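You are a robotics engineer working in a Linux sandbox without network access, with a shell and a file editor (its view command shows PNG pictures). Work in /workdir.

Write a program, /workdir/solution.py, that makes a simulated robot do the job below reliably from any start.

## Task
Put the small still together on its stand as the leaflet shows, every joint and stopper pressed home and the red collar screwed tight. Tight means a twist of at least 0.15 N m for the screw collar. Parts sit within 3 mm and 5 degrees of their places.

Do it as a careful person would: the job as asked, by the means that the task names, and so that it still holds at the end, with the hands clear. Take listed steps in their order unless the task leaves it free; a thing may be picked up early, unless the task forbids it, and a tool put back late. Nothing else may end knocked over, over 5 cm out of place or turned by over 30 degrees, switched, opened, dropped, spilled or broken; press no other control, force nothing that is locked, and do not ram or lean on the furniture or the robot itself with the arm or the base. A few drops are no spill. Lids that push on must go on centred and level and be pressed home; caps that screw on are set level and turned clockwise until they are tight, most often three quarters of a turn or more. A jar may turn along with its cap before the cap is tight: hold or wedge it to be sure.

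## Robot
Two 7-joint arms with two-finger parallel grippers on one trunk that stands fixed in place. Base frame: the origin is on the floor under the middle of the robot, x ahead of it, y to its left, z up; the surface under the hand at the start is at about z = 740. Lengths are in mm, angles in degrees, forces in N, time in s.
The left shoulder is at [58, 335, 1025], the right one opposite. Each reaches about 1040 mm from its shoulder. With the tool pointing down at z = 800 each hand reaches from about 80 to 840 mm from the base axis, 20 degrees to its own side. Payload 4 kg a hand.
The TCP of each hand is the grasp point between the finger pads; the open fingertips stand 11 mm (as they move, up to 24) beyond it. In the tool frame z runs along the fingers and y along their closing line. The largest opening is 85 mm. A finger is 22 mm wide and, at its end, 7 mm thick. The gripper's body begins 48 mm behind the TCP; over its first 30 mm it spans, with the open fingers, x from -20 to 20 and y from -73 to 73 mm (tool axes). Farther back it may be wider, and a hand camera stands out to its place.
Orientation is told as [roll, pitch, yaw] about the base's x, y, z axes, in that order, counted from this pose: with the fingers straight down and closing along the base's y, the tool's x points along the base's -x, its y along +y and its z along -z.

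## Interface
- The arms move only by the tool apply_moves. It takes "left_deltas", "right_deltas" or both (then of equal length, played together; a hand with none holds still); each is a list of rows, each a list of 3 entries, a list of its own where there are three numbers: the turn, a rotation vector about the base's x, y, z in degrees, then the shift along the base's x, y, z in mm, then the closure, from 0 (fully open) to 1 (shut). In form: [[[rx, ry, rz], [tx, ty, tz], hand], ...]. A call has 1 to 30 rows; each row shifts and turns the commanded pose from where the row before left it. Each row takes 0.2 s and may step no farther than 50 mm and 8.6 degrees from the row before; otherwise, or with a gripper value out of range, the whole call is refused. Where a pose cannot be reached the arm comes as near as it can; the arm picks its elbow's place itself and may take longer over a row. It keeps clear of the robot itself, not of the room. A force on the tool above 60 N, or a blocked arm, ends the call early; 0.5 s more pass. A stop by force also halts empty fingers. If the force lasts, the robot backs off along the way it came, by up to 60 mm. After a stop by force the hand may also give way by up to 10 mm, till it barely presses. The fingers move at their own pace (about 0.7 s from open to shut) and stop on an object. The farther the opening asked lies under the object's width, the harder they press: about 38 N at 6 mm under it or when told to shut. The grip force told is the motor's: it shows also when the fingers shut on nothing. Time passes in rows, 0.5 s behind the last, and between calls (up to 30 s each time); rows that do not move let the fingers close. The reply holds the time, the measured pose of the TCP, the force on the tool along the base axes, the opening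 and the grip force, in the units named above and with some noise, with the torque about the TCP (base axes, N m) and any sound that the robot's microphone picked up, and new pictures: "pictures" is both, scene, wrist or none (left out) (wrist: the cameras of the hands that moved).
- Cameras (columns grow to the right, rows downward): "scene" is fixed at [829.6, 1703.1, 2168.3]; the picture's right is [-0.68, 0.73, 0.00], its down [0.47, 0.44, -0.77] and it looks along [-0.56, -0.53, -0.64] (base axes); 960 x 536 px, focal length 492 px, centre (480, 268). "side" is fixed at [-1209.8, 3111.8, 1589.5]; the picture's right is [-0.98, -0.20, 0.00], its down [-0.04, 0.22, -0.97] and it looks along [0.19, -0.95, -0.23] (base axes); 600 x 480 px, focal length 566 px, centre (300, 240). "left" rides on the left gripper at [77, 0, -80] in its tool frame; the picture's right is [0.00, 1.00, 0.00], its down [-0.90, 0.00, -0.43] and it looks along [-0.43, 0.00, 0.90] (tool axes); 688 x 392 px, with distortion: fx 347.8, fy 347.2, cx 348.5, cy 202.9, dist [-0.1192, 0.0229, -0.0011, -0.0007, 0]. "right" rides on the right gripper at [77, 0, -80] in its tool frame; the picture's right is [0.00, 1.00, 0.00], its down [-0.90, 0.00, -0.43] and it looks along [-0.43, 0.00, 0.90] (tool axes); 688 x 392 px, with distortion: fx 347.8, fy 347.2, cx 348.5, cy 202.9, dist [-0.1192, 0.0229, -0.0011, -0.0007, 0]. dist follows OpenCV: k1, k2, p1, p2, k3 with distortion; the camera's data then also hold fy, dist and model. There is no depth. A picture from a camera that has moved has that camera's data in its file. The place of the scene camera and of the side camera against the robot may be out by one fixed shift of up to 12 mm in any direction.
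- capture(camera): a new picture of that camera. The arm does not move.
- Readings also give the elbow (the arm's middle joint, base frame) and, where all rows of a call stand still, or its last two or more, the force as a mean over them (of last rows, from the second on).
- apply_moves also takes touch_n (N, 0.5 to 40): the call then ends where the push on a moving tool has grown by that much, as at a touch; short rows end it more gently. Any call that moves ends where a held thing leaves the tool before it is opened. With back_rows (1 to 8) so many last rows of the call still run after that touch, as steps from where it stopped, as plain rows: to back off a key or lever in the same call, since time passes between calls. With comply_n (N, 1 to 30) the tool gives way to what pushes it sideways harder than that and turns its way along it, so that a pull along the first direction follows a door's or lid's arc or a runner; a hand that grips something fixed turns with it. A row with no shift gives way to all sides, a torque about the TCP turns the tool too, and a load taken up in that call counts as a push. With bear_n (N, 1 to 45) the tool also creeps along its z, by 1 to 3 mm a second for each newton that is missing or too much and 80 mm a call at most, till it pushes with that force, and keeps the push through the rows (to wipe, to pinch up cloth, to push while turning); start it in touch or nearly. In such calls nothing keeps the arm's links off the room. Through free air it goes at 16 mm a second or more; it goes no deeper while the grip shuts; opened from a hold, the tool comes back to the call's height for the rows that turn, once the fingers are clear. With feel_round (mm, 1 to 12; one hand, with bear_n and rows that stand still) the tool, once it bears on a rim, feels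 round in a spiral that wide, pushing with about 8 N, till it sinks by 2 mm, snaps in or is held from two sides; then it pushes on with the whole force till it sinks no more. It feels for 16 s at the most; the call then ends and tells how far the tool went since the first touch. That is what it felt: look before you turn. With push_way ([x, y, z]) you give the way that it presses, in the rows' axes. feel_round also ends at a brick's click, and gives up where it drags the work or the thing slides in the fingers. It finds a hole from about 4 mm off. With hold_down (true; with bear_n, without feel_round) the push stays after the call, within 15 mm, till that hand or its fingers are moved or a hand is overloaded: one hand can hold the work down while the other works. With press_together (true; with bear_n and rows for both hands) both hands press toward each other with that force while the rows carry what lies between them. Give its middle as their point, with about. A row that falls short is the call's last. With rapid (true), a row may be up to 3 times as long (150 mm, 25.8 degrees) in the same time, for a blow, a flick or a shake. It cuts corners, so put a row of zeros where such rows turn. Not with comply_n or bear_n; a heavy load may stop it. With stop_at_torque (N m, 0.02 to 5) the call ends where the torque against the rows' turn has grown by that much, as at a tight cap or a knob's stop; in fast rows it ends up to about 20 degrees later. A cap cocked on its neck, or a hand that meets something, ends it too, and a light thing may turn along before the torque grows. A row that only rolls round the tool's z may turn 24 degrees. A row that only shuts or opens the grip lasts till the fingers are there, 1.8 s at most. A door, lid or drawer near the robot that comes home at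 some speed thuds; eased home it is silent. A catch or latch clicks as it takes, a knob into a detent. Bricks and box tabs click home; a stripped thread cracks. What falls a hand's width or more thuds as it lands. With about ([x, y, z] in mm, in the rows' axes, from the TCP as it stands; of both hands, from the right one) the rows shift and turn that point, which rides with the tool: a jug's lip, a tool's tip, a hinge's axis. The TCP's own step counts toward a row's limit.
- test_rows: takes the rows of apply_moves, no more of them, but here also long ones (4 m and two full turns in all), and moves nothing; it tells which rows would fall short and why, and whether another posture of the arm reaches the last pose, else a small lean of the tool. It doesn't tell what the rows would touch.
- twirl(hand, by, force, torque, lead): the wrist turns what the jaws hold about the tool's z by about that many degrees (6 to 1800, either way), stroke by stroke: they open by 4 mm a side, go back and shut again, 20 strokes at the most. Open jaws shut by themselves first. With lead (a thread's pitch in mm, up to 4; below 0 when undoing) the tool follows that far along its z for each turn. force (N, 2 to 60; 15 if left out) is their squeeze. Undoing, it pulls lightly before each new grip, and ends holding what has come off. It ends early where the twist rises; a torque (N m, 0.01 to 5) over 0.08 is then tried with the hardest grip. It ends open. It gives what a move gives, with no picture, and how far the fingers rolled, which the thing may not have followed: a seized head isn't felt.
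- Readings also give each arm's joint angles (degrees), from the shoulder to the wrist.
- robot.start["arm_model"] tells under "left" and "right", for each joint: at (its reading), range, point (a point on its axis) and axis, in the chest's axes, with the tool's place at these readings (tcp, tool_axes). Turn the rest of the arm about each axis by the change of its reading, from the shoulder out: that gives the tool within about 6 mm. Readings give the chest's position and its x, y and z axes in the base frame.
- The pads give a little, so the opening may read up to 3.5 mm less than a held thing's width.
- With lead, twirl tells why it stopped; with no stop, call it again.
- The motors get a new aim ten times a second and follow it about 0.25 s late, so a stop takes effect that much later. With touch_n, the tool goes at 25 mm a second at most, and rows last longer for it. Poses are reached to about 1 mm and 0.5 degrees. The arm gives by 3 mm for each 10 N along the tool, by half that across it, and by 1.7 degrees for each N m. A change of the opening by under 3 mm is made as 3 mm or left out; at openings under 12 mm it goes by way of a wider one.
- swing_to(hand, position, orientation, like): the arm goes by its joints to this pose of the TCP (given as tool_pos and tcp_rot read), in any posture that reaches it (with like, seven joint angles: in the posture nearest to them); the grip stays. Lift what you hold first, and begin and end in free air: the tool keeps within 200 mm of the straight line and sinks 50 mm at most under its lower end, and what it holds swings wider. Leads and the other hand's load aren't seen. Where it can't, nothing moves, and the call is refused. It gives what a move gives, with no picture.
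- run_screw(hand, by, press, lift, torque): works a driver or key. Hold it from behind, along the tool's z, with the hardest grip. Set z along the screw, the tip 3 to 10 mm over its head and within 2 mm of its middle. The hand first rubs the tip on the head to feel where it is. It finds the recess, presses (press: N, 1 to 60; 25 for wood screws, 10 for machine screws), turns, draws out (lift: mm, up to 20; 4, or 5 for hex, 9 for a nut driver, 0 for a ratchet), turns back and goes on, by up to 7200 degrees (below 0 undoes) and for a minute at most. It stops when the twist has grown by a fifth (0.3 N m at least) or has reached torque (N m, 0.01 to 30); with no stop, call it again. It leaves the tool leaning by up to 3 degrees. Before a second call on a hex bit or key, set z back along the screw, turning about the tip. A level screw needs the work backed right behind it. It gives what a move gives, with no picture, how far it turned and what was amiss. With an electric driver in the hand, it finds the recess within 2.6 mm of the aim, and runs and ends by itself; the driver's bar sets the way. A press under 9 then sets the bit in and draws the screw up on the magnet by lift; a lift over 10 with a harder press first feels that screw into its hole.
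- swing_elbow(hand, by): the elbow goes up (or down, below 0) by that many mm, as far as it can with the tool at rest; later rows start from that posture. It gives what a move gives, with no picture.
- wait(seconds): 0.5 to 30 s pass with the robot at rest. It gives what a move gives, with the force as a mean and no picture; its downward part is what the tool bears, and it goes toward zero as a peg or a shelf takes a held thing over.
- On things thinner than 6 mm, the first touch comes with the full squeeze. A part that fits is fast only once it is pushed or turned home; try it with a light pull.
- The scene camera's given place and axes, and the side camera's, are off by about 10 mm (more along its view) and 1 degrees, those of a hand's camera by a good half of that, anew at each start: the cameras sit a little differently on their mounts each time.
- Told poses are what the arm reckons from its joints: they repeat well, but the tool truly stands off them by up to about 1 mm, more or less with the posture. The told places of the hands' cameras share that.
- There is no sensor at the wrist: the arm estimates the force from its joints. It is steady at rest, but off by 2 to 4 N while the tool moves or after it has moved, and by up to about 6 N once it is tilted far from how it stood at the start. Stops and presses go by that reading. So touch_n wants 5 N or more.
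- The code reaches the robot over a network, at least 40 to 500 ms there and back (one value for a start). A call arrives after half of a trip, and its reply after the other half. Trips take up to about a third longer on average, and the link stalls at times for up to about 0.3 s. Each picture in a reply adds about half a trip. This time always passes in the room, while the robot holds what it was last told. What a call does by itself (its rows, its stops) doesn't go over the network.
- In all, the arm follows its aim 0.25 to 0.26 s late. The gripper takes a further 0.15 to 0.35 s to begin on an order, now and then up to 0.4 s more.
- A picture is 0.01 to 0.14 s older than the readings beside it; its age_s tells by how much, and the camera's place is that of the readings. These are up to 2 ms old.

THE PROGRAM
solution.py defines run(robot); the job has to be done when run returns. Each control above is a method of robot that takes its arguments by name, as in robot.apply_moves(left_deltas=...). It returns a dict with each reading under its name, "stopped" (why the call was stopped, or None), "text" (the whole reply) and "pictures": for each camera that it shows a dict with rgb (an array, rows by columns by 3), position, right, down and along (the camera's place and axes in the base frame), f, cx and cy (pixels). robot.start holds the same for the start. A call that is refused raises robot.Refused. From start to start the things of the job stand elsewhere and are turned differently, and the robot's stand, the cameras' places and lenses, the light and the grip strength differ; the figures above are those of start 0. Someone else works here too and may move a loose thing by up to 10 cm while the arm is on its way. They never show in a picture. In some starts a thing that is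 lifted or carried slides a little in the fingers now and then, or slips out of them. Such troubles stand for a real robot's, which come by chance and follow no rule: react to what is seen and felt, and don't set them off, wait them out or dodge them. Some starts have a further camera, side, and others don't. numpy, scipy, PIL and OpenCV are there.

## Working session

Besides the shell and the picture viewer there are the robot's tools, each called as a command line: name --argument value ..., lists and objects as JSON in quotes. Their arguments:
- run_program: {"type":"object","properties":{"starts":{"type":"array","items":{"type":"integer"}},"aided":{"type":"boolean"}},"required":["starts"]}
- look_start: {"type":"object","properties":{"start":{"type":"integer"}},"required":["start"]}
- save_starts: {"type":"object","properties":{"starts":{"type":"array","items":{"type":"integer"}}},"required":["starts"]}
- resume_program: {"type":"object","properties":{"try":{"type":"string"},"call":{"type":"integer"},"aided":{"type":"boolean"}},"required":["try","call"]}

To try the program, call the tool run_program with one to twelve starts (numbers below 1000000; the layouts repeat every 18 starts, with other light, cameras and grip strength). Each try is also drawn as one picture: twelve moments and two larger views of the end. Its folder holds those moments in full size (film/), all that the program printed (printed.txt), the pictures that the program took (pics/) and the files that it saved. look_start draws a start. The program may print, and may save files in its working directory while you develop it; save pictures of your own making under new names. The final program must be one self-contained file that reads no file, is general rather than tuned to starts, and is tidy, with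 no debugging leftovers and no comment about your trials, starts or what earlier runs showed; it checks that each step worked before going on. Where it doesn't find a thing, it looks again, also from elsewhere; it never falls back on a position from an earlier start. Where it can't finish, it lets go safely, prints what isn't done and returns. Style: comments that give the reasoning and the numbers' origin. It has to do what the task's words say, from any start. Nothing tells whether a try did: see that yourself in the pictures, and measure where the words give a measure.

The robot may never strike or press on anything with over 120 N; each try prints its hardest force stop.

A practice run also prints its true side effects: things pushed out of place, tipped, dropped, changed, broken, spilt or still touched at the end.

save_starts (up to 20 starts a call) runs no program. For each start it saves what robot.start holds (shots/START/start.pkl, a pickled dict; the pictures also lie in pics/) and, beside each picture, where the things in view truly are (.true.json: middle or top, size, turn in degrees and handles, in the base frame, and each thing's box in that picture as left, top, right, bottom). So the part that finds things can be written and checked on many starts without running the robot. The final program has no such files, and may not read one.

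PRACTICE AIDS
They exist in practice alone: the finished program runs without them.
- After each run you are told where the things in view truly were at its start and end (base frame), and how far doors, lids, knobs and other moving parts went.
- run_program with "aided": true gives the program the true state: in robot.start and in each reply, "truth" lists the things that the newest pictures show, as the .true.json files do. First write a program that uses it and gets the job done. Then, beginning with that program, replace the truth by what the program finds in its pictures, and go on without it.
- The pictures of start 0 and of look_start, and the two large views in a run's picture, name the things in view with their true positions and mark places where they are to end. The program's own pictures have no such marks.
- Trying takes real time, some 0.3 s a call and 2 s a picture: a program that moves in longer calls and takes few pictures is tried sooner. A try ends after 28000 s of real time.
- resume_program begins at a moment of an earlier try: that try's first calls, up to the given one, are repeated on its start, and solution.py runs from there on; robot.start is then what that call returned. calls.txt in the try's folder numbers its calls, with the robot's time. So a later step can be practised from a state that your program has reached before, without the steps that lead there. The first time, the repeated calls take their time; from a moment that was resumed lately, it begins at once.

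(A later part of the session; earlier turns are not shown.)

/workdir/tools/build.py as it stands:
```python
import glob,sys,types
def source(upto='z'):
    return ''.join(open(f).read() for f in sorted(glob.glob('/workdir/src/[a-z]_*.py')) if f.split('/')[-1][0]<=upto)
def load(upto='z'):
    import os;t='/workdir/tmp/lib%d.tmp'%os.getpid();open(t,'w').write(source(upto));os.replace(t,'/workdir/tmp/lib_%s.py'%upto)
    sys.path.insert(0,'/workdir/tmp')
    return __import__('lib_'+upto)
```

```bash
cd /workdir; cat src/i_job.py
```

```text
# ---------------------------------------------------------------- handling a part

STANDING = ("heating block", "cork mat", "flask", "cooling block", "receiver", "sleeve", "bridge", "stopper", "plug", "bush", "collar")
TOUCH = 6.0  # N; the force is reckoned from the joints, so a lighter touch can't be told


def upright(T):
    """The pose with the same origin and heading whose z is straight up."""
    return pose(frame(Z, T[:3, 0]), T[:3, 3])


class Handler(Bench):
    """Takes parts up, carries them and puts them down on the table."""

    def __init__(self, robot):
        super().__init__(robot)
        self.shunned = []  # tool poses from which a try has failed
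        self.inspected = None  # the part that a close look has just found

    def planner(self, name, things=None, arms=None):
        return Planner(name, arms or self.arms, self.room, things or self.things(name), self.shunned)

    def free_spots(self, name):
        """Two places on either side where a part and a hand have most room, within easy reach."""
        grid = np.array([(x, y, self.table + 10) for x in range(340, 661, 20) for y in range(-480, 481, 20)])
        stand = self.places["stand"][:3, 3]
        room = np.minimum(self.things(name).distance(grid), np.minimum(grid[:, 0] - stand[0] + 320, grid[:, 1] - stand[1] + 560))
        worth, spots = np.minimum(room, 150) - np.hypot(grid[:, 0] - 460, np.abs(grid[:, 1]) - 260) / 8, []
        for side in (1, -1, 1, -1):
            spots.append(grid[np.argmax(np.where(side * grid[:, 1] > 0, worth, -np.inf))] * (1, 1, 0))
            worth[np.linalg.norm(grid[:, :2] - spots[-1][:2], axis=1) < 120] = -1e3
        return np.array(spots)

    def spread(self, name, rest):
        """The free places on the table for a part in that rest, turned all ways, and their costs."""
        turned = spin(np.arange(0, 360, 30.0)) @ shifted(rest, -carry(rest, [PARTS[name].middle])[0] * (1, 1, 0))
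        places = shifted(turned[:, None], self.free_spots(name)).reshape(-1, 4, 4)
        room = room_for(part_balls(name), places, self.things(name))
        return places[room > 15], (40 - room[room > 15]) / 25

    def table_places(self, name, T, count=1):
        """Sets of poses in which a part that is now at T can be left on the table, each with their costs:
        standing, and in so many of the ways of lying that are nearest to T."""
        rests = usual_rests(name, self.table)
        lying = sorted((rest for rest in rests[1:] if rest[2, 2] < 0.5), key=lambda rest: -rest[2, :3] @ T[2, :3])
        sets = [self.spread(name, rest) for rest in ([rests[name == "bridge"]] if name in STANDING else []) + lying[:count]]
        return [(places, cost + 0.5 * (places[0, 2, 2] > 0.5 and bool(lying))) for places, cost in sets if len(places)]

    def pick(self, name, move):
        """Takes the part, after making sure that it is still there, and lifts it."""
        arm, grasp, views = move.arm, move.grasp, []
        self.shunned.append(self.places[name] @ grasp.T)
        arm.set_gap(grasp.opening)
        self.go(arm, pick_way(self.places[name] @ grasp.T))
        start = arm.T
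        try:
            for back in (14, 0):
                views.append(self.view(arm))
                T, score = self.measure(name, self.places[name], views, doubt(1, 4, 3, 1))
                say("  seen", score, carry(T, [PARTS[name].middle]) - carry(self.places[name], [PARTS[name].middle]), off(name, T))
                # Glass seen along its axis shows little; then the close look's place is kept.
                if score > 0.35:
                    self.places[name] = at_rest(name, T, self.table)
                elif score < 0.08 or back and self.inspected != name:
                    raise Trouble(f"the {name} isn't where it was")
                # A tilted arm may feel a touch where there is none, so only the third one counts.
                T = self.places[name] @ grasp.T @ pose(p=-back * Z)
                if all(arm.move(T, step=5 if back else 2, touch=10) for _ in range(3)):
                    raise Trouble(f"the hand met something on its way to the {name}")
            arm.set_gap(max(0, grasp.width - SQUEEZE[name]))
            say("  grip", arm.gap, grasp.width, arm.force)
            if not -6 < arm.gap - grasp.width < 3 or arm.squeeze < 2:
                raise Trouble(f"the fingers didn't get hold of the {name}")
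        except Trouble:
            arm.set_gap(grasp.opening)
            arm.move(start, step=8)
            self.inspect(name)
            self.inspected = name
            raise
        # The fingers push the part to the middle between them.
        grip = inverse(arm.T) @ self.places.pop(name)
        arm.holds, arm.grip, self.inspected = name, shifted(grip, -(grip @ grasp.T)[1, 3] * Y), None
        self.shunned.pop()
        arm.move(shifted(arm.T, BACK * Z), step=8)

    def in_hand(self, arm, own, views):
        """Measures how the part sits in the fingers, which it may have slid through, and tells whether it
        was seen. The hand's own view helps to tell what has happened; the other hand's give the place."""
        name, grasp, T = arm.holds, inverse(arm.grip), arm.T @ arm.grip
        axes, roll = block_diag(arm.T[:3, :3], arm.T[:3, :3]), np.append(T[:3, 2], NONE) * np.radians(4) * (name in BRANCHED)

        def sure(*spread):
            spread = axes @ np.diag(np.append(np.radians(spread[:3]), spread[3:]) ** 2) @ axes.T
            return np.linalg.inv(spread + np.outer(roll, roll))
        rolls = spin(np.array([0, 5, -5.0] if name in ("adaptor", "condenser") else [0.0]))
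        found, score = self.measure(name, T, [own, *views], sure(0.25, 0.4, 0.25, 2, 2, 2), rolls)
        # Between flat pads a part can turn about their closing line and slide along them, and little else.
        slides = [NONE, 7 * X, -7 * X, 7 * Z, -7 * Z] if score < 0.45 else [NONE]
        if score < 0.25:
            slides += list(np.outer((14, 21, 28), unit(-arm.T[2, :3] * (1, 0, 1))))
        tries = np.array([grasp @ pose(turn(angle * Y), slide) @ arm.grip for angle in (0, 6, -6, 14, -14) for slide in slides])
        slid, slid_score = self.measure(name, T, [own, *views], sure(1, 5, 1, 4, 2, 4), (tries[:, None] @ rolls).reshape(-1, 4, 4))
        say("  held", score, twist(found, T, NONE) * np.repeat([57.3, 1], 3), slid_score, twist(slid, T, NONE) * np.repeat([57.3, 1], 3))
        # A part with few edges in sight can seem to fit a little better when askew, so that has to be a good fit.
        if slid_score > score + 0.06 and (slid_score > 0.45 or score < 0.25):
            found, score = slid, slid_score
        refit = self.measure(name, found, views, sure(0.25, 0.4, 0.25, 2, 2, 2))
        found, score = refit if refit[1] > 0.25 else (found, score)
        say("  ->", score, off(name, found))
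        # The fingers hide so much of the bush that, but for a good fit, its place is known better from the pick.
        if score > (0.55 if name == "bush" else 0.25):
            arm.grip = inverse(arm.T) @ found
        return score > 0.25 or name == "bush"

    def bring(self, arm, goals, rise, first=None):
        """Carries the held part to rise above first, or else above the best of the goals that the hand
        can get to as it now holds it. Gives the pose taken."""
        held = Grasps(inverse(arm.grip)[None], np.array([arm.gap]), np.array([arm.gap + 6]), np.zeros(1))
        costs = self.planner(arm.holds, arms=[arm]).costs(held, goals)[0, 0]
        others = [goals[k] for k in np.argsort(costs)[:6] if np.isfinite(costs[k])]
        for goal in others if first is None else [first, *others]:
            with contextlib.suppress(NoWay):
                self.go(arm, place_way(goal @ held.T[0], rise))
                return goal
        raise NoWay(f"the {arm.holds} can't be brought to its place")

    def lower(self, arm, T, lowest=-3.0, step=1.0):
        """Goes down till it touches or is lowest above T; gives how far above T it then is."""
        arm.move(shifted(T, lowest * Z), step, TOUCH)
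        say("  low", arm.T[2, 3] - T[2, 3], arm.force)
        return arm.T[2, 3] - T[2, 3]

    def release(self, arm, opening):
        """Opens the fingers and draws them back. What load was left on them makes the arm spring as they
        open, which is taken back first."""
        T = arm.T
        arm.set_gap(opening)
        if np.linalg.norm(arm.T[:3, 3] - T[:3, 3]) > 0.7:
            arm.move(T)
        arm.back_off(self.world(arm))

    def let_go(self, arm, name, opening):
        self.places[name], arm.holds = arm.T @ arm.grip, None
        self.release(arm, opening)

    def put_down(self, arm, move=None):
        """Leaves the held part on the table, at the move's goal if there is one."""
        name, sets = arm.holds, self.table_places(arm.holds, arm.T @ arm.grip, 4)
        try:
            goal = self.bring(arm, np.concatenate([np.zeros((0, 4, 4)), *(places for places, _ in sets)]), HOVER + 10, move and move.goal)
        except NoWay:
            # Then it is set down as it hangs under the hand, and may topple.
            down = pose(turn(np.outer(np.arange(0, 360, 45.0), Z))[:, None] @ TOOL_DOWN, self.free_spots(name))
            reach = (arm.balls()[:, 2] + arm.balls()[:, 3]).max()
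            goal = self.bring(arm, shifted(down.reshape(-1, 4, 4), (self.table + reach + 2) * Z) @ arm.grip, HOVER + 10)
        self.in_hand(arm, self.view(arm), self.look(arm.other, carry(arm.T @ arm.grip, PARTS[name].marks), 2, name))
        T = goal @ inverse(arm.grip)
        arm.settle(shifted(T, 15 * Z))
        self.lower(arm, T)
        self.let_go(arm, name, move.grasp.opening if move else arm.gap + 10)
        self.places[name] = goal
        # Out of its usual rests it won't have stayed as it was left.
        if at_rest(name, goal, self.table) is goal:
            self.inspect(name)
            self.inspected = name

    def way_aside(self, name, things=None):
        """The cheapest Move that takes a part to a free place on the table, or None."""
        planner, T, best = self.planner(name, things), self.places[name], None
        for places, cost in self.table_places(name, T):
            best = planner.move(T, places, HOVER, cost, best.cost if best else 16.0) or best
        # Failing that, a part that stands on its head is tipped by over 50 degrees, from where it topples onto its
        # side; or else it is left the same way up as it is.
        rests = [resting(name, tilt, 0, self.table) for tilt in (105, 120) if T[2, 2] < -0.5]
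        for rest in (*rests, shifted(T, (self.table - carry(T, PARTS[name].hull)[:, 2].min()) * Z)):
            places, cost = self.spread(name, rest)
            if not best and len(places):
                best = planner.move(T, places, HOVER, cost)
        return best

    def set_aside(self, names):
        """Moves the first of these parts that can be moved, and tells whether there was one."""
        for name in names:
            if move := self.way_aside(name):
                say("aside", name, move.arm.side, move.cost, move.goal[:3, 3])
                self.pick(name, move)
                self.put_down(move.arm, move)
                return True
        return False

    def near(self, name, poses, within):
        """The other loose parts that come so near to this one at any of the poses, the nearest first."""
        room = {other: room_for(part_balls(name), poses, PARTS[other].solids.at(self.places[other]), 200).min()
                for other in self.loose() if other != name}
        return sorted((other for other in room if room[other] < within), key=room.get)


# ---------------------------------------------------------------- building the still

IN_STILL = doubt(0.2, 1, 2, 1.5)  # a part that stands in the still, as the other hand's camera sees it
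TOWER = ("receiver", "adaptor", "condenser", "drying tube")  # joined to each other, but loose in their block
ASIDES = np.array([NONE, *(1.3 * level(np.arange(0, 360, 90.0)))])  # a cone finds its socket from 1.5 mm off
TIGHT = 0.3  # N m; twice what the task asks, since the torque is only reckoned from the joints
PITCH = 2.4  # the collar sinks by 7.5 mm in a little over three turns


class Job(Handler):
    """Fits the parts in the leaflet's order. A part is fitted once it has been let go of in its place, and
    home once that has been heard, felt or seen."""

    def __init__(self, robot):
        super().__init__(robot)
        self.unfound, self.home, self.placer = set(), set(), self.arms[0]  # placer: the arm last at the still
        self.screwed = 0.0  # how far the collar has been turned

    def seat(self, step):
        """The part's pose in the finished still."""
        base = self.places["stand"] if step.base == "stand" else self.seat(next(s for s in STEPS if s.name == step.base))
        return pose(turn((step.yaw or 0) * Z), carry(base, [step.seat])[0])

    def goals(self, step):
        """The poses in which the fingers may let go of the part, and their costs. The adaptor may go in any
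        way round, since the receiver can be turned with it afterwards; the condenser has to match it."""
        angles = np.arange(0, 360 if step.yaw is None or step.name == "adaptor" else 1, 15.0)
        if step.name == "condenser":
            angles += heading(self.places["adaptor"][:3, 0]) + 90
        return shifted(self.seat(step), step.short * Z) @ spin(angles), (step.name == "adaptor") * np.sqrt(np.abs(wrap(angles)) / 45)

    def cornered(self):
        """The loose parts near the stand that a hand could hardly get at once the still has grown."""
        places, names = dict(self.places), []
        for step in STEPS:
            if step.name in self.loose():
                things = Solids.union(SHAPES[name].solids.at(T) for name, T in places.items() if name != step.name)
                off_stand = carry(inverse(places["stand"]) @ places[step.name], PARTS[step.name].marks)
                if np.abs(off_stand[:, 1]).min() < 240 and off_stand[:, 0].max() > -150:
                    later, now = self.way_aside(step.name, things), self.way_aside(step.name)
                    say("  cornered?", step.name, now and now.cost, later and later.cost)
                    if now and (not later or later.cost > max(6, now.cost + 2.5)):
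                        names.append(step.name)
            places[step.name] = self.seat(step)
        return names

    def plan(self, step):
        """The next Move for this step, or None, and whether it brings the part to its seat. Where no one
        grasp serves well at both ends, the part stops over on the table."""
        name, rise = step.name, step.depth - step.short + HOVER
        planner, T, (goals, dislike) = self.planner(name), self.places[name], self.goals(step)
        best = direct = planner.move(T, goals, rise, dislike)
        if not direct or direct.cost > 6:
            for places, cost in self.table_places(name, T):
                best = planner.by_way_of(T, places, cost + 2.5, goals, rise, best.cost if best else 25.0) or best
< truncated lines 255-425 >
...:2])
        arm, T = self.over(point, 24.6, opening, (0,), angle)
        arm.settle(T)
        arm.set_gap(10)
        for share in (0.5, 1):
            arm.move(T @ spin(-share * angle), step=9)
        self.move_tower(self.tower_foot() @ spin(angle))
        self.release(arm, opening)
        self.placer = arm
        return False

    def locate(self, step):
        """Looks for a fitted part on its seat, on the way down to it or cocked in its mouth. Gives its pose, or None."""
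        name, T, shape = step.name, self.places[step.name], PARTS[step.name]
        high, sure = pose(p=np.outer(np.arange(0, min(step.depth, 30) + 1, 5.0), Z)), doubt(1.5, 3, 2, 2)
        found, score = self.measure(name, T, [self.view(self.placer)], sure, high)
        say("  after", score, found[:3, 3] - T[:3, 3], angle_between(found[:3, 2], Z), off(name, found))
        # From above, a height is hard to tell, and a cocked bush looks much like a level one.
        if score < 0.45 or found[2, 3] - T[2, 3] > 4 or name == "bush":
            views = self.look(self.placer.other, carry(T, shape.marks), 3, name, step.base)
            aside = self.measure(name, T, views, sure, high)
            # From one of these tilts to the next, the part's corners move by 3 mm, which the fit can bridge.
            tilts = np.degrees(np.arange(3.0, 10, 3) / np.linalg.norm(shape.hull - shape.middle, axis=1).max())
            R = turn(np.multiply.outer(tilts, level(np.arange(0, 360, 45.0)))).reshape(-1, 3, 3)
            # A wide part that has missed its peg leans away from it.
            away = np.multiply.outer((0, 8, 16) if name in SQUAT else (0,), unit(R[:, :, 2] * (1, 1, 0)) + Z / 4)
            cocked = self.measure(name, T, views, ASKEW, pose(R, 5.5 * Z - 3 * R[:, :, 2] + away).reshape(-1, 4, 4))
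            say("  after", aside[1], aside[0][:3, 3] - T[:3, 3], angle_between(aside[0][:3, 2], Z), off(name, aside[0]), cocked[1], angle_between(cocked[0][:3, 2], Z), off(name, cocked[0]))
            aside = cocked if cocked[1] > aside[1] + 0.1 else aside
            found, score = aside if aside[1] > 0.3 else (found, score)
        return found if score > 0.3 else None

    def lost(self, name, T=None):
        """Counts a part that isn't on its seat as loose again, at T if that is known, and gives the Trouble that says so."""
        self.fitted.remove(name)
        if T is None:
            self.inspect(name)
        else:
            self.places[name] = T
        self.inspected = name
        return Trouble(f"the {name} didn't stay in its place")

    def press_on(self, step, T, force, x=0.0):
        """Presses with the fingertips on the top of the leg at x of the part, which is at T or lower. Gives how
        far above its seat they then felt it to be."""
        top = max((r for r in PARTS[step.name].rods if r.a[0] == r.b[0] == x), key=lambda r: r.b[2])
        gap, point = max(0, 2 * top.rb - 13), carry(T, [top.b])[0]  # the 7 mm thick fingers cover the rim on either side
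        seated = carry(self.places[step.name], [top.b])[0, 2]
        high = max(0, point[2] - seated)
        arm, tool = self.over(np.append(point[:2], seated + high), gap, gap, (0, 8, -8, 16, -16))
        tool = shifted(tool, (min(top.rb, 11) * abs(tool[2, 0]) - high) * Z)
        arm.settle(shifted(tool, (high + 10) * Z))
        arm.press(force, max(self.lower(arm, tool, -8), 0) + 4)
        left, self.placer = arm.T[2, 3] - tool[2, 3], arm
        say("  pressed on", left)
        arm.back_off(self.world(arm))
        if left < -6.5:
            raise self.lost(step.name)
        return left

    def take_hold(self, names, arms, others=Solids()):
        """Grips the first of these fitted parts that one of the arms can get at, and gives that arm."""
        for name in names:
            T = self.places[name]
            if move := self.planner(name, Solids.union([self.things(name), others]), arms).move(T, T[None], 0):
                break
        else:
            raise NoWay(f"the {names[0]} can't be held")
        arm, tool = move.arm, T @ move.grasp.T
        say("  holder", name, arm.side, move.cost, angle_between(tool[:3, 2], -Z), move.grasp.T[:3, 3], move.grasp.width, tool[:3, 1])
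        arm.set_gap(move.grasp.opening)
        self.go(arm, pick_way(tool)[:5], make_room=arm.other in arms)
        if not all(arm.move(tool, step=3, touch=10) for _ in range(3)):
            arm.set_gap(max(0, move.grasp.width - SQUEEZE[name]))
        say("  grip", arm.gap, arm.force)
        if abs(arm.gap - move.grasp.width) > 4:
            self.release(arm, move.grasp.opening)
            raise Trouble(f"the fingers didn't get hold of the {name}")
        return arm

    def tighten(self, T):
        """One hand screws the collar at T down, while the other keeps the still from turning along, which would
        tip the cold tower over. Tells whether the collar took the torque twice."""
        point, stops = carry(T, [(0, 0, 4)])[0], 0
        # The bridge is free to be held only from the right.
        arm, tool = self.over(point, 26, 46, (0,), shun_right=10)
        # The turning fingers sweep 60 mm round the point, and the camera 105 mm.
        arm.claim = Solids.union(Solids.cylinder(point + up * Z, point + 400 * Z, radius) for up, radius in ((-8, 60), (85, 105)))
        # The bridge gives a lever; the column is held by friction alone.
        holder = self.take_hold(("bridge", "column"), [arm.other], Solids.union([arm.solids(), arm.claim]))
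        try:
            seen, score = self.measure("collar", T, [self.view(arm)], doubt(0.3, 1, 2, 0.3))
            say("  collar", score, seen[:3, 3] - T[:3, 3], off("collar", seen))
            x, y, top = tool[:3, 3] + (seen - T)[:3, 3] * (score > 0.3) * (1, 1, 0)
            for _ in range(8):
                # Each call leaves the tool a little askew.
                arm.settle(pose(frame(-Z, arm.T[:3, 0]), (x, y, np.clip(arm.T[2, 3], top - 7.5, top))))
                reply = arm.call("twirl", hand=arm.side, by=450, force=25, torque=TIGHT, lead=PITCH)
                arm.closure, self.screwed = 1 - arm.gap / OPEN, self.screwed + abs(reply["fingers rolled"])
                say("  twirl", arm.T[:3, 3] - (x, y, top), reply["fingers rolled"], reply["strokes"], reply["stopped"], arm.other.force)
                stops = stops + 1 if "twist" in (reply["stopped"] or "") else 0
                if stops > 1 and abs(reply["fingers rolled"]) < 45:
                    return True
            return False
        finally:
            for hand in (arm, holder):
                self.release(hand, min(hand.gap + 10, OPEN))

    def secure(self, step):
        """Does the next thing that a fitted part needs, and tells whether it is all done."""
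        name, snaps = step.name, self.placer.snaps
        if name not in self.home:
            T = self.locate(step)
            if T is None and name in (*SQUAT, "gauze", "collar"):
                raise self.lost(name)
            if T is not None and (angle_between(T[:3, 2], Z) > 15 or name in SQUAT and np.linalg.norm((T - self.places[name])[:2, 3]) > 5):
                raise self.lost(name, T)
            # Any other part that doesn't show is felt for.
            T = shifted(self.places[name], max(5, min(step.depth, 20)) * Z) if T is None else T
            left = T[2, 3] - self.places[name][2, 3]
            if name == "collar":
                # A collar that has jammed takes the torque as well; if that comes early, its height is felt.
                home = self.tighten(T) and (self.screwed > 1000 or self.press_on(step, self.places[name], 0) < 1.5)
            elif step.press:
                self.press_on(step, T, 36, SPAN * (name == "bridge"))
                home = self.placer.snaps > snaps
            else:
                # A slight tilt of the small bush doesn't show, so it is always pressed level.
                home = left < 4 and name != "bush" or self.press_on(step, T, 15) < 2.5
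            if not home:
                raise Trouble(f"the {name} isn't home")
            self.home.add(name)
        return name not in ("adaptor", "drying tube") or self.face_tower()

    def nudge(self, names, error, times=1.0):
        """Takes one of these fitted parts, which stand off their places by the pose error, and takes that back
        so many times over."""
        places = dict(self.places)
        self.places.update({name: error @ places[name] for name in names})
        try:
            self.placer = arm = self.take_hold(names, self.arms)
        finally:
            self.places = places
        arm.move(between(arm.T, inverse(error) @ arm.T, times), step=1)
        self.release(arm, arm.gap + 10)

    def true_up(self, slack):
        """Pressing the plug and the stopper home turns the cold tower and draws the whole still toward it, each
        by up to 4 mm. Tells whether both are within about that many mm; else it puts one of them right."""
        steps = [step for step in STEPS if step.name in ("plug", "stopper", "collar")]
        seats = np.array([self.seat(step) for step in steps])
        views = self.look(self.placer.other, seats[:, :3, 3] + 15 * Z, 3, "plug", "stopper", "collar", "bridge", "drying tube", "thermometer")
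        fits = [self.measure(step.name, T, views, IN_STILL, pose(p=3 * ASIDES)) for step, T in zip(steps, seats)]
        say("  still", *(x for step, (T, score), seat in zip(steps, fits, seats) for x in (score, T[:3, 3] - seat[:3, 3], off(step.name, T))))
        if min(score for _, score in fits) < 0.15:
            raise Trouble("the finished still can't be made out")
        plug, stopper, collar = (T[:3, 3] for T, _ in fits)
        drawn, axis = (stopper + collar - seats[1:, :3, 3].sum(0))[1] / 2, pose(p=stopper)
        say("  true up", drawn, (plug - stopper)[0])
        if abs(plug - stopper)[0] > slack:
            self.nudge(("drying tube", "plug"), axis @ spin(heading(plug - stopper) + 90) @ inverse(axis))
        elif abs(drawn) > slack + 0.8:
            # Under its own weight the still settles 1 to 2 mm that way, and it springs back by a third of a push.
            self.nudge(("bridge",), pose(p=drawn * Y), 1.5)
        else:
            return True
        return False

    def advance(self, step):
        """Does the next thing that brings this step's part nearer to its seat."""
        name = step.name
        for arm in self.arms:
            if arm.holds:
                self.put_down(arm)
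        if name in self.missing() or self.missing() - self.unfound:
            self.take_stock(self.survey())
            self.unfound = self.missing()
            if name in self.unfound:
                raise Trouble(f"the {name} wasn't found")
        lifted = shifted(self.places[name], np.outer(np.arange(6, BACK, 4), Z))
        falling = shifted(self.seat(step), np.outer(np.arange(0, step.depth + HOVER, 5), Z))
        if self.set_aside(self.near(name, falling, 6) + self.near(name, lifted, -1)):
            return
        move, final = self.plan(step)
        if not move:
            # In the open and off its head there are more ways to take it; else its neighbours have to make room.
            T = self.places[name]
            awkward = T[2, 2] < -0.5 or room_for(part_balls(name), T, self.things(name), 90) < 80
            if not self.set_aside([name] * bool(awkward) + self.near(name, np.array([T, self.seat(step)]), 90)):
                self.inspect(name)
                raise Trouble(f"no way was found to take the {name}")
            return
        say(name, move.arm.side, final, move.cost, move.goal[:3, 3], heading(move.goal[:3, 0]), "tilts", angle_between((self.places[name] @ move.grasp.T)[:3, 2], -Z), angle_between((move.goal @ move.grasp.T)[:3, 2], -Z))
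        self.pick(name, move)
        if final:
            self.add(step, move)
        else:
            self.put_down(move.arm, move)

    def attempt(self, step):
        """Advances a part that isn't fitted. From above, one that lies in or on its seat is hard to tell from the
        part under it; so where it was there, or is nowhere else, a trouble has it sought and felt for there next."""
        name, seat = step.name, self.seat(step)
        there = name in self.places and np.linalg.norm((self.places[name] - seat)[:3, 3]) < 25
        try:
            self.advance(step)
        except Trouble:
            if (there or name in self.unfound) and name not in (*self.fitted, *(arm.holds for arm in self.arms)):
                self.places[name] = seat
                self.fitted.append(name)
            raise

    def do(self, step):
        troubles = []
        for _ in range(16):
            try:
                if step.name not in self.fitted:
                    self.attempt(step)
                elif self.secure(step):
                    return
            except Trouble as trouble:
                say("!!", trouble)
                troubles.append(trouble)
                if len(troubles) > 6:
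                    break
        raise troubles[-1] if troubles else Trouble(f"the {step.name} couldn't be fitted")

    def finish(self):
        # The pictures are good to 1 mm and the still settles back a little, so each try asks for less.
        for slack in (1.5, 1.8, 2.1, 2.5, 3.0):
            with contextlib.suppress(Trouble):
                if self.true_up(slack):
                    return
        raise Trouble("the still wasn't seen to stand true")

    def prepare(self):
        """Takes stock, and moves the parts that would be walled in later."""
        for tries_left in (2, 1, 0):
            try:
                self.get_to_know()
                break
            except Trouble as trouble:
                say("!!", trouble)
                if not tries_left:
                    raise
        for name in self.cornered():
            with contextlib.suppress(Trouble):
                if name in self.places and not any(arm.holds for arm in self.arms):
                    self.set_aside([name])

    def stand_back(self):
        """Puts down what a hand still holds and takes both hands away from the work."""
        for arm in self.arms:
            for _ in range(3):
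                with contextlib.suppress(Trouble):
                    if arm.holds:
                        self.put_down(arm)
                    self.park(arm)
                    break


def run(robot):
    job = Job(robot)
    try:
        job.prepare()
        for step in STEPS:
            job.do(step)
        job.finish()
        print("The still is built.")
    except Exception as trouble:  # whatever it is, the hands are to end empty and clear
        say(__import__("traceback").format_exc()[-900:])
        left = [step.name for step in STEPS if step.name not in job.home]
        print(f"Stopped: {trouble}. Not done: {', '.join([*left, 'setting the still true'])}.")
    finally:
        job.stand_back()
```

```bash
cd /workdir; cat tmp/dbg.py; cat tools/final.py; cat tmp/t31.py
```

```text
import pickle,time,re,base64,zlib
TRUE={"heating block":"heating block","cork mat":"cork mat","flask":"boiling flask","cooling block":"cooling block","column":"fractionating column","receiver":"graduated receiver","gauze":"copper gauze roll","adaptor":"vent adaptor","sleeve":"lagging sleeve","condenser":"coil condenser","drying tube":"drying tube","bridge":"still bridge","plug":"vent plug","bush":"sealing bush","stopper":"joint stopper","collar":"screw collar","thermometer":"stem thermometer"}
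TRUTH={};CALLS=[0];JOB=[];START={};CLOCK=[0];FINE=False
np.set_printoptions(precision=1,suppress=True,linewidth=200)
def say(*a):
    t=' '.join('%.2f'%x if isinstance(x,(float,np.floating)) else re.sub(r'\s+',' ',str(x)).replace('[ ','[').replace('-0. ','0 ').replace('. ',' ').replace('.]',']') for x in a if x is not None)
    with open('say.txt','a') as f: f.write('%d %s%s\n'%(CALLS[0],t,'' if t[0]==' ' else ' @%d'%CLOCK[0]))
def off(name,T):
    t=TRUTH.get(TRUE.get(name))
    if t: return 'err%s t%s'%(carry(T,[PARTS[name].middle])[0]-t['centre'],t.get('tilt'))
class Spy:
    def __init__(s,r): s.r=r;s.start={**START,**r.start};s.Refused=r.Refused
    def __getattr__(s,n):
        def f(**k):
            try: r=getattr(s.r,n)(**k)
            except s.r.Refused as e: say('  refused',n,str(e));raise
            CALLS[0]+=1;CLOCK[0]=r.get('clock',CLOCK[0])
            tr=r.get('truth') or []
            for t in (tr['things'] if isinstance(tr,dict) else tr): TRUTH[t['name']]=t
            odd=[l for l in r['text'].split('\n') if l and not re.match(r'(left|right)[_ ]|clock|chest|taken|stops so far|stopped in row \d+ \(\w+ hand\): the force on the tool changed by as',l)]
            if odd and n!='capture' and n!='twirl': say('  note',' | '.join(odd)[:200])
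            with open('text.txt','a') as f: f.write('#%d %s %s\n%s\n'%(CALLS[0],n,{a:b for a,b in k.items() if 'deltas' not in a and a not in('position','orientation','like')},r['text']))
            return r
        return f
_view=Arm.view
def view(self):
    v=_view(self)
    if JOB:
        j=JOB[0];v.call=CALLS[0]
        pickle.dump(dict(side=self.side,lens=v.lens,told=v.told,gap=v.gap,grey=self.eye.grey,mount=self.eye.mount,shift=self.eye.shift,places=dict(j.places),fitted=list(j.fitted),truth=dict(TRUTH),jpg=cv2.imencode('.jpg',v.rgb,[1,96,cv2.IMWRITE_JPEG_SAMPLING_FACTOR,cv2.IMWRITE_JPEG_SAMPLING_FACTOR_444])[1],
            arms=[(a.T,a.q,a.gap,a.holds,a.grip) for a in j.arms]),open('v%04d.pkl'%CALLS[0],'wb'))
    return v
Arm.view=view
_press=Arm.press
def press(self,force,give,step=3.0):
    out,z0,rows=[],self.T[2,3],self.rows
    def logged(*a,**k):
        r=rows(*a,**k);out.append('%.1f:%.0f'%(self.T[2,3]-z0,self.force[2]));side.append(self.force[:2]);return r
    self.rows,side=logged,[]
    try: return _press(self,force,give,1.5 if FINE else step)
    finally: del self.rows;say('  press',' '.join(out),side[-2] if len(side)>1 else None)
Arm.press=press
def wrap_log(name):
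    f=getattr(Job,name)
    def g(self,*a,**k):
        before=dict(self.places);r=f(self,*a,**k)
        ch=[n for n in PARTS if (n in before)!=(n in self.places) or n in before and np.abs(before[n]-self.places[n]).max()>0.01]
        def bad(n):
            t=TRUTH.get(TRUE[n]);return not t or np.linalg.norm(carry(self.places[n],[PARTS[n].middle])[0]-t['centre'])>3.5
        if len(ch)>8: ch=[n for n in ch if n not in self.places or TRUTH and bad(n)]
        say(name,[x for x in a if isinstance(x,str)],'; '.join('%s %s'%(n,'%s t%d %s'%(carry(self.places[n],[PARTS[n].middle])[0].round(),angle_between(self.places[n][:3,2],Z),off(n,self.places[n]) or '') if n in self.places else 'gone') for n in ch),'missing',sorted(self.missing()));return r
    setattr(Job,name,g)
wrap_log('take_stock');wrap_log('inspect')
_advance=Job.advance
def advance(self,step):
    if not any(a.holds for a in self.arms):
        pickle.dump(dict(start={k:v for k,v in START.items() if k!='pictures' and k!='truth'},places=self.places,fitted=self.fitted,arms=[(a.eye.mount,a.eye.shift,a.eye.grey,a.lag,a.closure) for a in self.arms],calls=CALLS[0]),open('s%04d.pkl'%CALLS[0],'wb'))
    return _advance(self,step)
Job.advance=advance
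_init=Job.__init__
def init(self,robot): _init(self,robot);JOB.append(self)
Job.__init__=init
_run=run
def run(robot):
    import traceback
    if 'RESUME' in globals():
        S=pickle.loads(zlib.decompress(base64.b64decode(RESUME[min(RESUME,key=lambda t:abs(t-robot.start['clock']))])));START.update(S['start']);CALLS[0]=S['calls']
        K=Kinematics.__init__;Kinematics.__init__=lambda s,start,side:K(s,S['start'],side)
        def prepare(self):
            self.places,self.fitted=S['places'],S['fitted'];self.room=room_round(self.places['stand'][:3,3]);self.unfound=self.missing();self.home=set(self.fitted)
            for a,x in zip(self.arms,S['arms']): a.eye.mount,a.eye.shift,a.eye.grey,a.lag,a.closure=x
            for a in self.arms: a.set_gap(OPEN*(1-a.closure))
            if 'patch' in globals(): patch(self)
        Job.prepare=prepare;_do=Job.do;Job.do=lambda s,step:None if step.name in s.home else _do(s,step)
    else: START.update(robot.start)
    try: _run(Spy(robot))
    except Exception: say(traceback.format_exc()[-700:]);print(traceback.format_exc()[-300:])
    print('cpu',round(time.process_time()),'calls',CALLS[0],'fitted',len(JOB[0].fitted))
"Writes solution.py without the practice log."
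import sys,re,ast;sys.path.insert(0,'/workdir/tools')
import build
src=build.source('z');lines=src.split('\n');drop=set()
for n in ast.walk(ast.parse(src)):
    if isinstance(n,ast.Expr) and isinstance(n.value,ast.Call) and getattr(n.value.func,'id','')=='say': drop|=set(range(n.lineno-1,n.end_lineno))
lines=[l for i,l in enumerate(lines) if i not in drop];src='\n'.join(lines)
for n in ast.walk(ast.parse(src)):
    if isinstance(n,ast.ExceptHandler) and n.name and not any(isinstance(m,ast.Name) and m.id==n.name for b in n.body for m in ast.walk(b)):
        lines[n.lineno-1]=lines[n.lineno-1].replace(' as '+n.name,'')
src=re.sub(r'\n{4,}','\n\n\n','\n'.join(lines))
assert not re.search(r'\bsay\(|\bTRUTH\b|\boff\(',src)
compile(src,'solution.py','exec');open('/workdir/solution.py','w').write(src);print(len(src.split('\n')),'lines; longest',max(map(len,src.split('\n'))))
import sys;sys.path.insert(0,'/workdir/tools')
from common import *
def bench_of(V,name):
    d=V[-1].d;b=Bench.__new__(Bench);b.places=dict(d['places']);b.fitted=list(d['fitted']);b.arms=[];b.weak=[];b.ghosts=Solids();return b
def rep(b,name,V):
    T=b.places.get(name)
    return None if T is None else (carry(T,[PARTS[name].middle])[0].round(),round(float(angle_between(T[:3,2],Z))),round(b.fits(name,V),2))
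if __name__=='__main__':
  name='receiver'
  for c in (297,357,418):
    A=views_of('023_start118',(c,15));V,W=A[:12],A[12:]
    b=bench_of(V,name);b.inspect=lambda n:b.weak.append(n);b.places.pop(name,None);b.take_stock(V);print('survey',rep(b,name,V),b.weak)
    del b.inspect;b.arms=[None,None];b.all_places=lambda:b.places;b.park=lambda a:None;b.look=lambda *a,**k:W
    b.arms=[type('A',(),{'other':None})]*2
    T=b.places[name];print(' unmoved',b.measure(name,T,W,AT_REST)[1],b.measure(name,T,W,ASKEW)[1])
    b.inspect(name);print(' inspect',rep(b,name,W))
    if c==297 and name in b.places:
        montage([overlay(v,[(PARTS[name],b.places[name]),(PARTS[name],T)],2) for v in W],'tmp/m.png',2)
    if name in b.places:
        T=b.places[name];F=T@pose(turn([180,0,0]),(0,0,114));print('  flipped',b.measure(name,F,W,ASKEW)[1],b.measure(name,F,V,ASKEW)[1],'true',b.measure(name,T,W,ASKEW)[1],b.measure(name,T,V,ASKEW)[1])
        print('  ways',[round(s,2) for s,_ in both_ways(1,T,W)],[round(s,2) for s,_ in both_ways(1,T,V)])
```

```bash
cd /workdir; sed -n 250,428p src/i_job.py
```

```text
        planner, T, (goals, dislike) = self.planner(name), self.places[name], self.goals(step)
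        best = direct = planner.move(T, goals, rise, dislike)
        if not direct or direct.cost > 6:
            for places, cost in self.table_places(name, T):
                best = planner.by_way_of(T, places, cost + 2.5, goals, rise, best.cost if best else 25.0) or best
        return best, best is direct

    def pieces(self, names, T):
        """The rods of these parts, in the frame T."""
        return [replace(r, **dict(zip("ab", carry(inverse(T) @ self.places[name], [r.a, r.b])))) for name in names for r in PARTS[name].rods]

    def tower_foot(self):
        """The frame of the cold tower: the middle of its foot, with x toward the side arm."""
        return pose(self.places["adaptor"][:3, :3], self.places["receiver"][:3, 3])

    def move_tower(self, foot):
        change = foot @ inverse(self.tower_foot())
        self.places.update({name: change @ self.places[name] for name in TOWER if name in self.fitted})

    def sight_tower(self, views):
        """Measures how the cold tower is turned and how it leans; its block leaves it 5 degrees for that."""
        names, foot = [name for name in TOWER if name in self.fitted], self.tower_foot()
        tries = pose(turn(list(itertools.product((0, 2, -2), (0, 2, -2, 4), (0, 6, -6)))))
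        found, score = best_fit(Shape(self.pieces(names, foot)), foot, views, doubt(1.5, 4, 2, 1.5), self.screens(*names), tries)
        if score > 0.3:
            self.move_tower(found)
        say("  tower", score, heading(found[:3, 0]), angle_between(found[:3, 2], Z), off(names[-1], self.places[names[-1]]))
        return score > 0.3

    def sight_side_arm(self, views):
        """What stands on the side arm tells the tower's heading best, but has too few edges to count in the
        fit of the whole; so it is fitted by itself."""
        names, foot = [name for name in TOWER if name in self.fitted], self.tower_foot()
        side = Shape([r for r in self.pieces(names, foot) if min(r.a[0], r.b[0]) > 40])
        found, score = best_fit(side, foot, views, doubt(0.2, 1, 3, 0.7), self.screens(*names), spin(np.arange(-9, 10, 3.0)))
        if score > 0.3:
            self.move_tower(foot @ spin(heading(carry(inverse(foot) @ found, [side.middle])[0])))
        say("  side arm", score, heading(self.tower_foot()[:3, 0]), TRUTH.get("vent adaptor", {}).get("yaw"))

    def mouth(self, base, point, views):
        """Where the views show this point of the base, or None. All joined pieces right under it count,
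        since the mouth itself may be clear glass."""
        shape, T, names = SHAPES[base], self.places[base], [base]
        if base not in PLAY:
            T, point = T @ pose(p=point), NONE
            under = {name: [r for r in self.pieces([name], T) if np.abs([r.a[:2], r.b[:2]]).max() < 5 and r.b[2] > -80]
                     for name in self.fitted if name not in PLAY}
            shape, names = Shape(sum(under.values(), [])), [name for name in under if under[name]]
        found, score = best_fit(shape, T, views, doubt(0.02, 0.2, 2, 1) if base == "stand" else IN_STILL, self.screens(*names), pose(p=3 * ASIDES))
        say("  mouth", score, (carry(found, [point]) - carry(T, [point]))[0])
        return carry(found, [point])[0] if score > 0.3 else None

    def line_up(self, arm, step, goal):
        """Has the other hand's camera look at the held part and the mouths under it from two sides, so that
        its own errors are the same for both. Gives the tool's pose with the part on its seat, and the base's mouth."""
        name, views, own = step.name, [], self.view(arm)
        mouths, anchor = [(step.base, step.seat + step.depth * Z)], step.depth * Z
        if name == "bridge":
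            mouths, anchor = [*mouths, ("column", PARTS["column"].marks[-1])], anchor + HOT_TIP
        for lowest in (25, 15):
            points = [carry(self.places[base], [point])[0] - 15 * Z for base, point in mouths]
            views += self.look(arm.other, [*points, *carry(arm.T @ arm.grip, PARTS[name].marks)], 2, name, *dict(mouths), lowest=lowest)
            if name == "bridge":
                self.sight_tower(views)
            found = [self.mouth(base, point, views) for base, point in mouths]
            if self.in_hand(arm, own, views) and all(point is not None for point in found):
                R = (goal if name in BRANCHED else upright(arm.T @ arm.grip))[:3, :3]
                return pose(R, found[-1] - R @ anchor) @ inverse(arm.grip), found[0]
        raise Trouble(f"the {name} and its seat can't be made out")

    def hook(self, arm, seated, mouth):
        """The drying tube makes the cold tower lean. So the bridge is tipped by 6 degrees, which lets its cold
        cone go 8 mm into that tower while the hot one stays 4.5 mm over the column, and draws the tower
        upright. Gives the tool's pose for that, or None if the cone didn't go in."""
        bridge = seated @ arm.grip
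        R = turn(-6 * bridge[:3, 1]) @ bridge[:3, :3]
        for aside in ASIDES:
            T = pose(R, mouth + aside - 8 * Z) @ inverse(arm.grip)
            arm.settle(shifted(T, 12 * Z))
            if self.lower(arm, T, 0) < 2.5:
                return pose(R, carry(bridge, [HOT_TIP])[0] + (21 + 4.5) * Z - R @ HOT_TIP) @ inverse(arm.grip)
            arm.move(shifted(T, 12 * Z), step=2)
        return None

    def enter(self, arm, step, seated, start):
        """Lowers the held part from start and presses it home, if it is a joint. Tells whether it is in;
        where it has landed on the rim, it goes back."""
        snaps = arm.snaps
        arm.settle(start)
        # The bridge's cones have to go halfway in without a touch; else one of them is beside its socket.
        if step.name != "bridge" or self.lower(arm, seated, 12) < 13.2:
            left = self.lower(arm, seated, step.short - 3, 1 if step.depth < 50 else 2)
            if step.press and left < step.depth - 1.7 and arm.snaps == snaps:
                arm.press(step.press, max(left, 1) + 3)
                left = arm.T[2, 3] - seated[2, 3]
            if arm.snaps > snaps:
                self.home.add(step.name)
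            if step.name in self.home or left < step.depth * (0.25 if step.name == "bridge" else 0.5 if step.press or step.depth < 16 else 0.75):
                return True
        arm.move(start, step=2)
        return False

    def insert(self, arm, step, goal):
        """Puts the held part on its seat. Where it lands on the rim instead, it tries the spots round about,
        and then looks again and tries spots farther out."""
        for asides in (ASIDES, 2 * ASIDES, 2 * ASIDES @ turn(45 * Z)):
            (seated, mouth), inside = self.line_up(arm, step, goal), False
            try:
                arm.settle(shifted(seated, np.clip(arm.T[2, 3] - seated[2, 3], step.depth + 4, step.depth + HOVER) * Z))
                start = self.hook(arm, seated, mouth) if step.name == "bridge" else shifted(seated, (step.depth + 4) * Z)
                inside = start is not None and any(self.enter(arm, step, shifted(seated, aside), shifted(start, aside)) for aside in asides)
            finally:
                if not inside:
                    arm.move(shifted(arm.T, max(0, seated[2, 3] + step.depth + HOVER - arm.T[2, 3]) * Z), step=5)
            if inside:
                return
        self.shunned.append(seated)
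        raise Trouble(f"the {step.name} doesn't go onto its seat")

    def add(self, step, move):
        """Carries the held part to the still and leaves it in its place."""
        name, arm = step.name, move.arm
        goal = self.bring(arm, self.goals(step)[0], step.depth - step.short + HOVER, move.goal)
        try:
            self.insert(arm, step, goal)
        except Trouble as trouble:
            # A part that slips out right over its seat most likely lands there, and is checked like any other.
            say("!!", trouble)
            if arm.holds:
                raise
        self.fitted.append(name)
        self.let_go(arm, name, move.grasp.opening)
        self.places[name] = pose(upright(self.places[name])[:3, :3], self.seat(step)[:3, 3])
        if name == "bridge":
            self.move_tower(upright(self.tower_foot()))
        self.placer = arm

    def over(self, point, gap, opening, tilts, angle=0.0, shun_right=0.0):
        """Brings a hand over that point of the still, with room to turn by angle about it. Gives its arm,
        and the tool's pose with the middle between the fingertips at the point."""
        R = (turn(np.outer(np.arange(0, 360, 15.0), Z))[:, None] @ turn(np.outer(tilts, Y)) @ TOOL_DOWN).reshape(-1, 3, 3)
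        T, arms = pose(R, point - fingertip(gap) * R[:, :, 2]), self.arms
        turns = pose(p=point) @ spin(np.linspace(0, angle, 1 + int(np.ceil(abs(angle) / 15)))) @ pose(p=-point)
        # The top of the still is near the end of an upright hand's reach; there the way down has to be short.
        T, rise = np.tile(T, (2, 1, 1)), np.repeat([28, 10], len(T))
        ways = np.concatenate([shifted(T[:, None], np.multiply.outer(np.outer(rise, (1, 0.4)), Z)), turns @ T[:, None]], 1)
        # What the hand holds turns with it, so on that way only the column can be in its way.
        room = np.minimum(room_for(hand_balls(opening), ways[:, :3], self.things(), 20).min(1) + 3,
                          room_for(hand_balls(opening), ways[:, 2:], PARTS["column"].solids.at(self.places["column"]), 20).min(1))
        cost = np.where(room > 1, (20 - room) / 8 + 20 * tilt_cost(T[:, 2, 2]) + 2 * (rise < 28), np.inf)
        found = [arm.reach(ways, Solids.union([self.room, self.things()])) for arm in arms]
        costs = np.array([cost + strain + np.abs(q - arm.q).max(1) / 100 + shun_right * (arm.sign < 0) for arm, (q, strain) in zip(arms, found)])
        a, k = np.unravel_index(np.argmin(costs), costs.shape)
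        say("  over", arms[a].side, costs[a, k], angle_between(T[k, :3, 2], -Z), room[k])
        if not np.isfinite(costs[a, k]):
            raise NoWay("no hand can get over that part of the still")
        arms[a].set_gap(opening)
        self.go(arms[a], ways[k])
        return arms[a], T[k]

    def face_tower(self):
        """Turns the cold tower by its top socket toward where the side arm points away from the hot one.
        Tells whether it was seen to stand so already."""
        names, foot = [name for name in TOWER if name in self.fitted], self.tower_foot()
        top = PARTS[names[:3][-1]].rods[2].b
        points = np.concatenate([carry(self.places[name], PARTS[name].marks) for name in names[1:]])
        views = self.look(self.placer.other, points, 2, *names)
        if not self.sight_tower(views):
            raise Trouble("the cold tower can't be made out")
        self.sight_side_arm(views)
        angle = wrap(-90 - heading(self.tower_foot()[:3, 0]))
        if abs(angle) < 2.5:
            return True
        leaning = carry(self.places[names[:3][-1]], [top])[0]
        point = np.append(foot[:2, 3], leaning[2] - 14)
        opening = 38 + 2 * np.linalg.norm(leaning[:2] - point[:2])
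        arm, T = self.over(point, 24.6, opening, (0,), angle)
        arm.settle(T)
        arm.set_gap(10)
```

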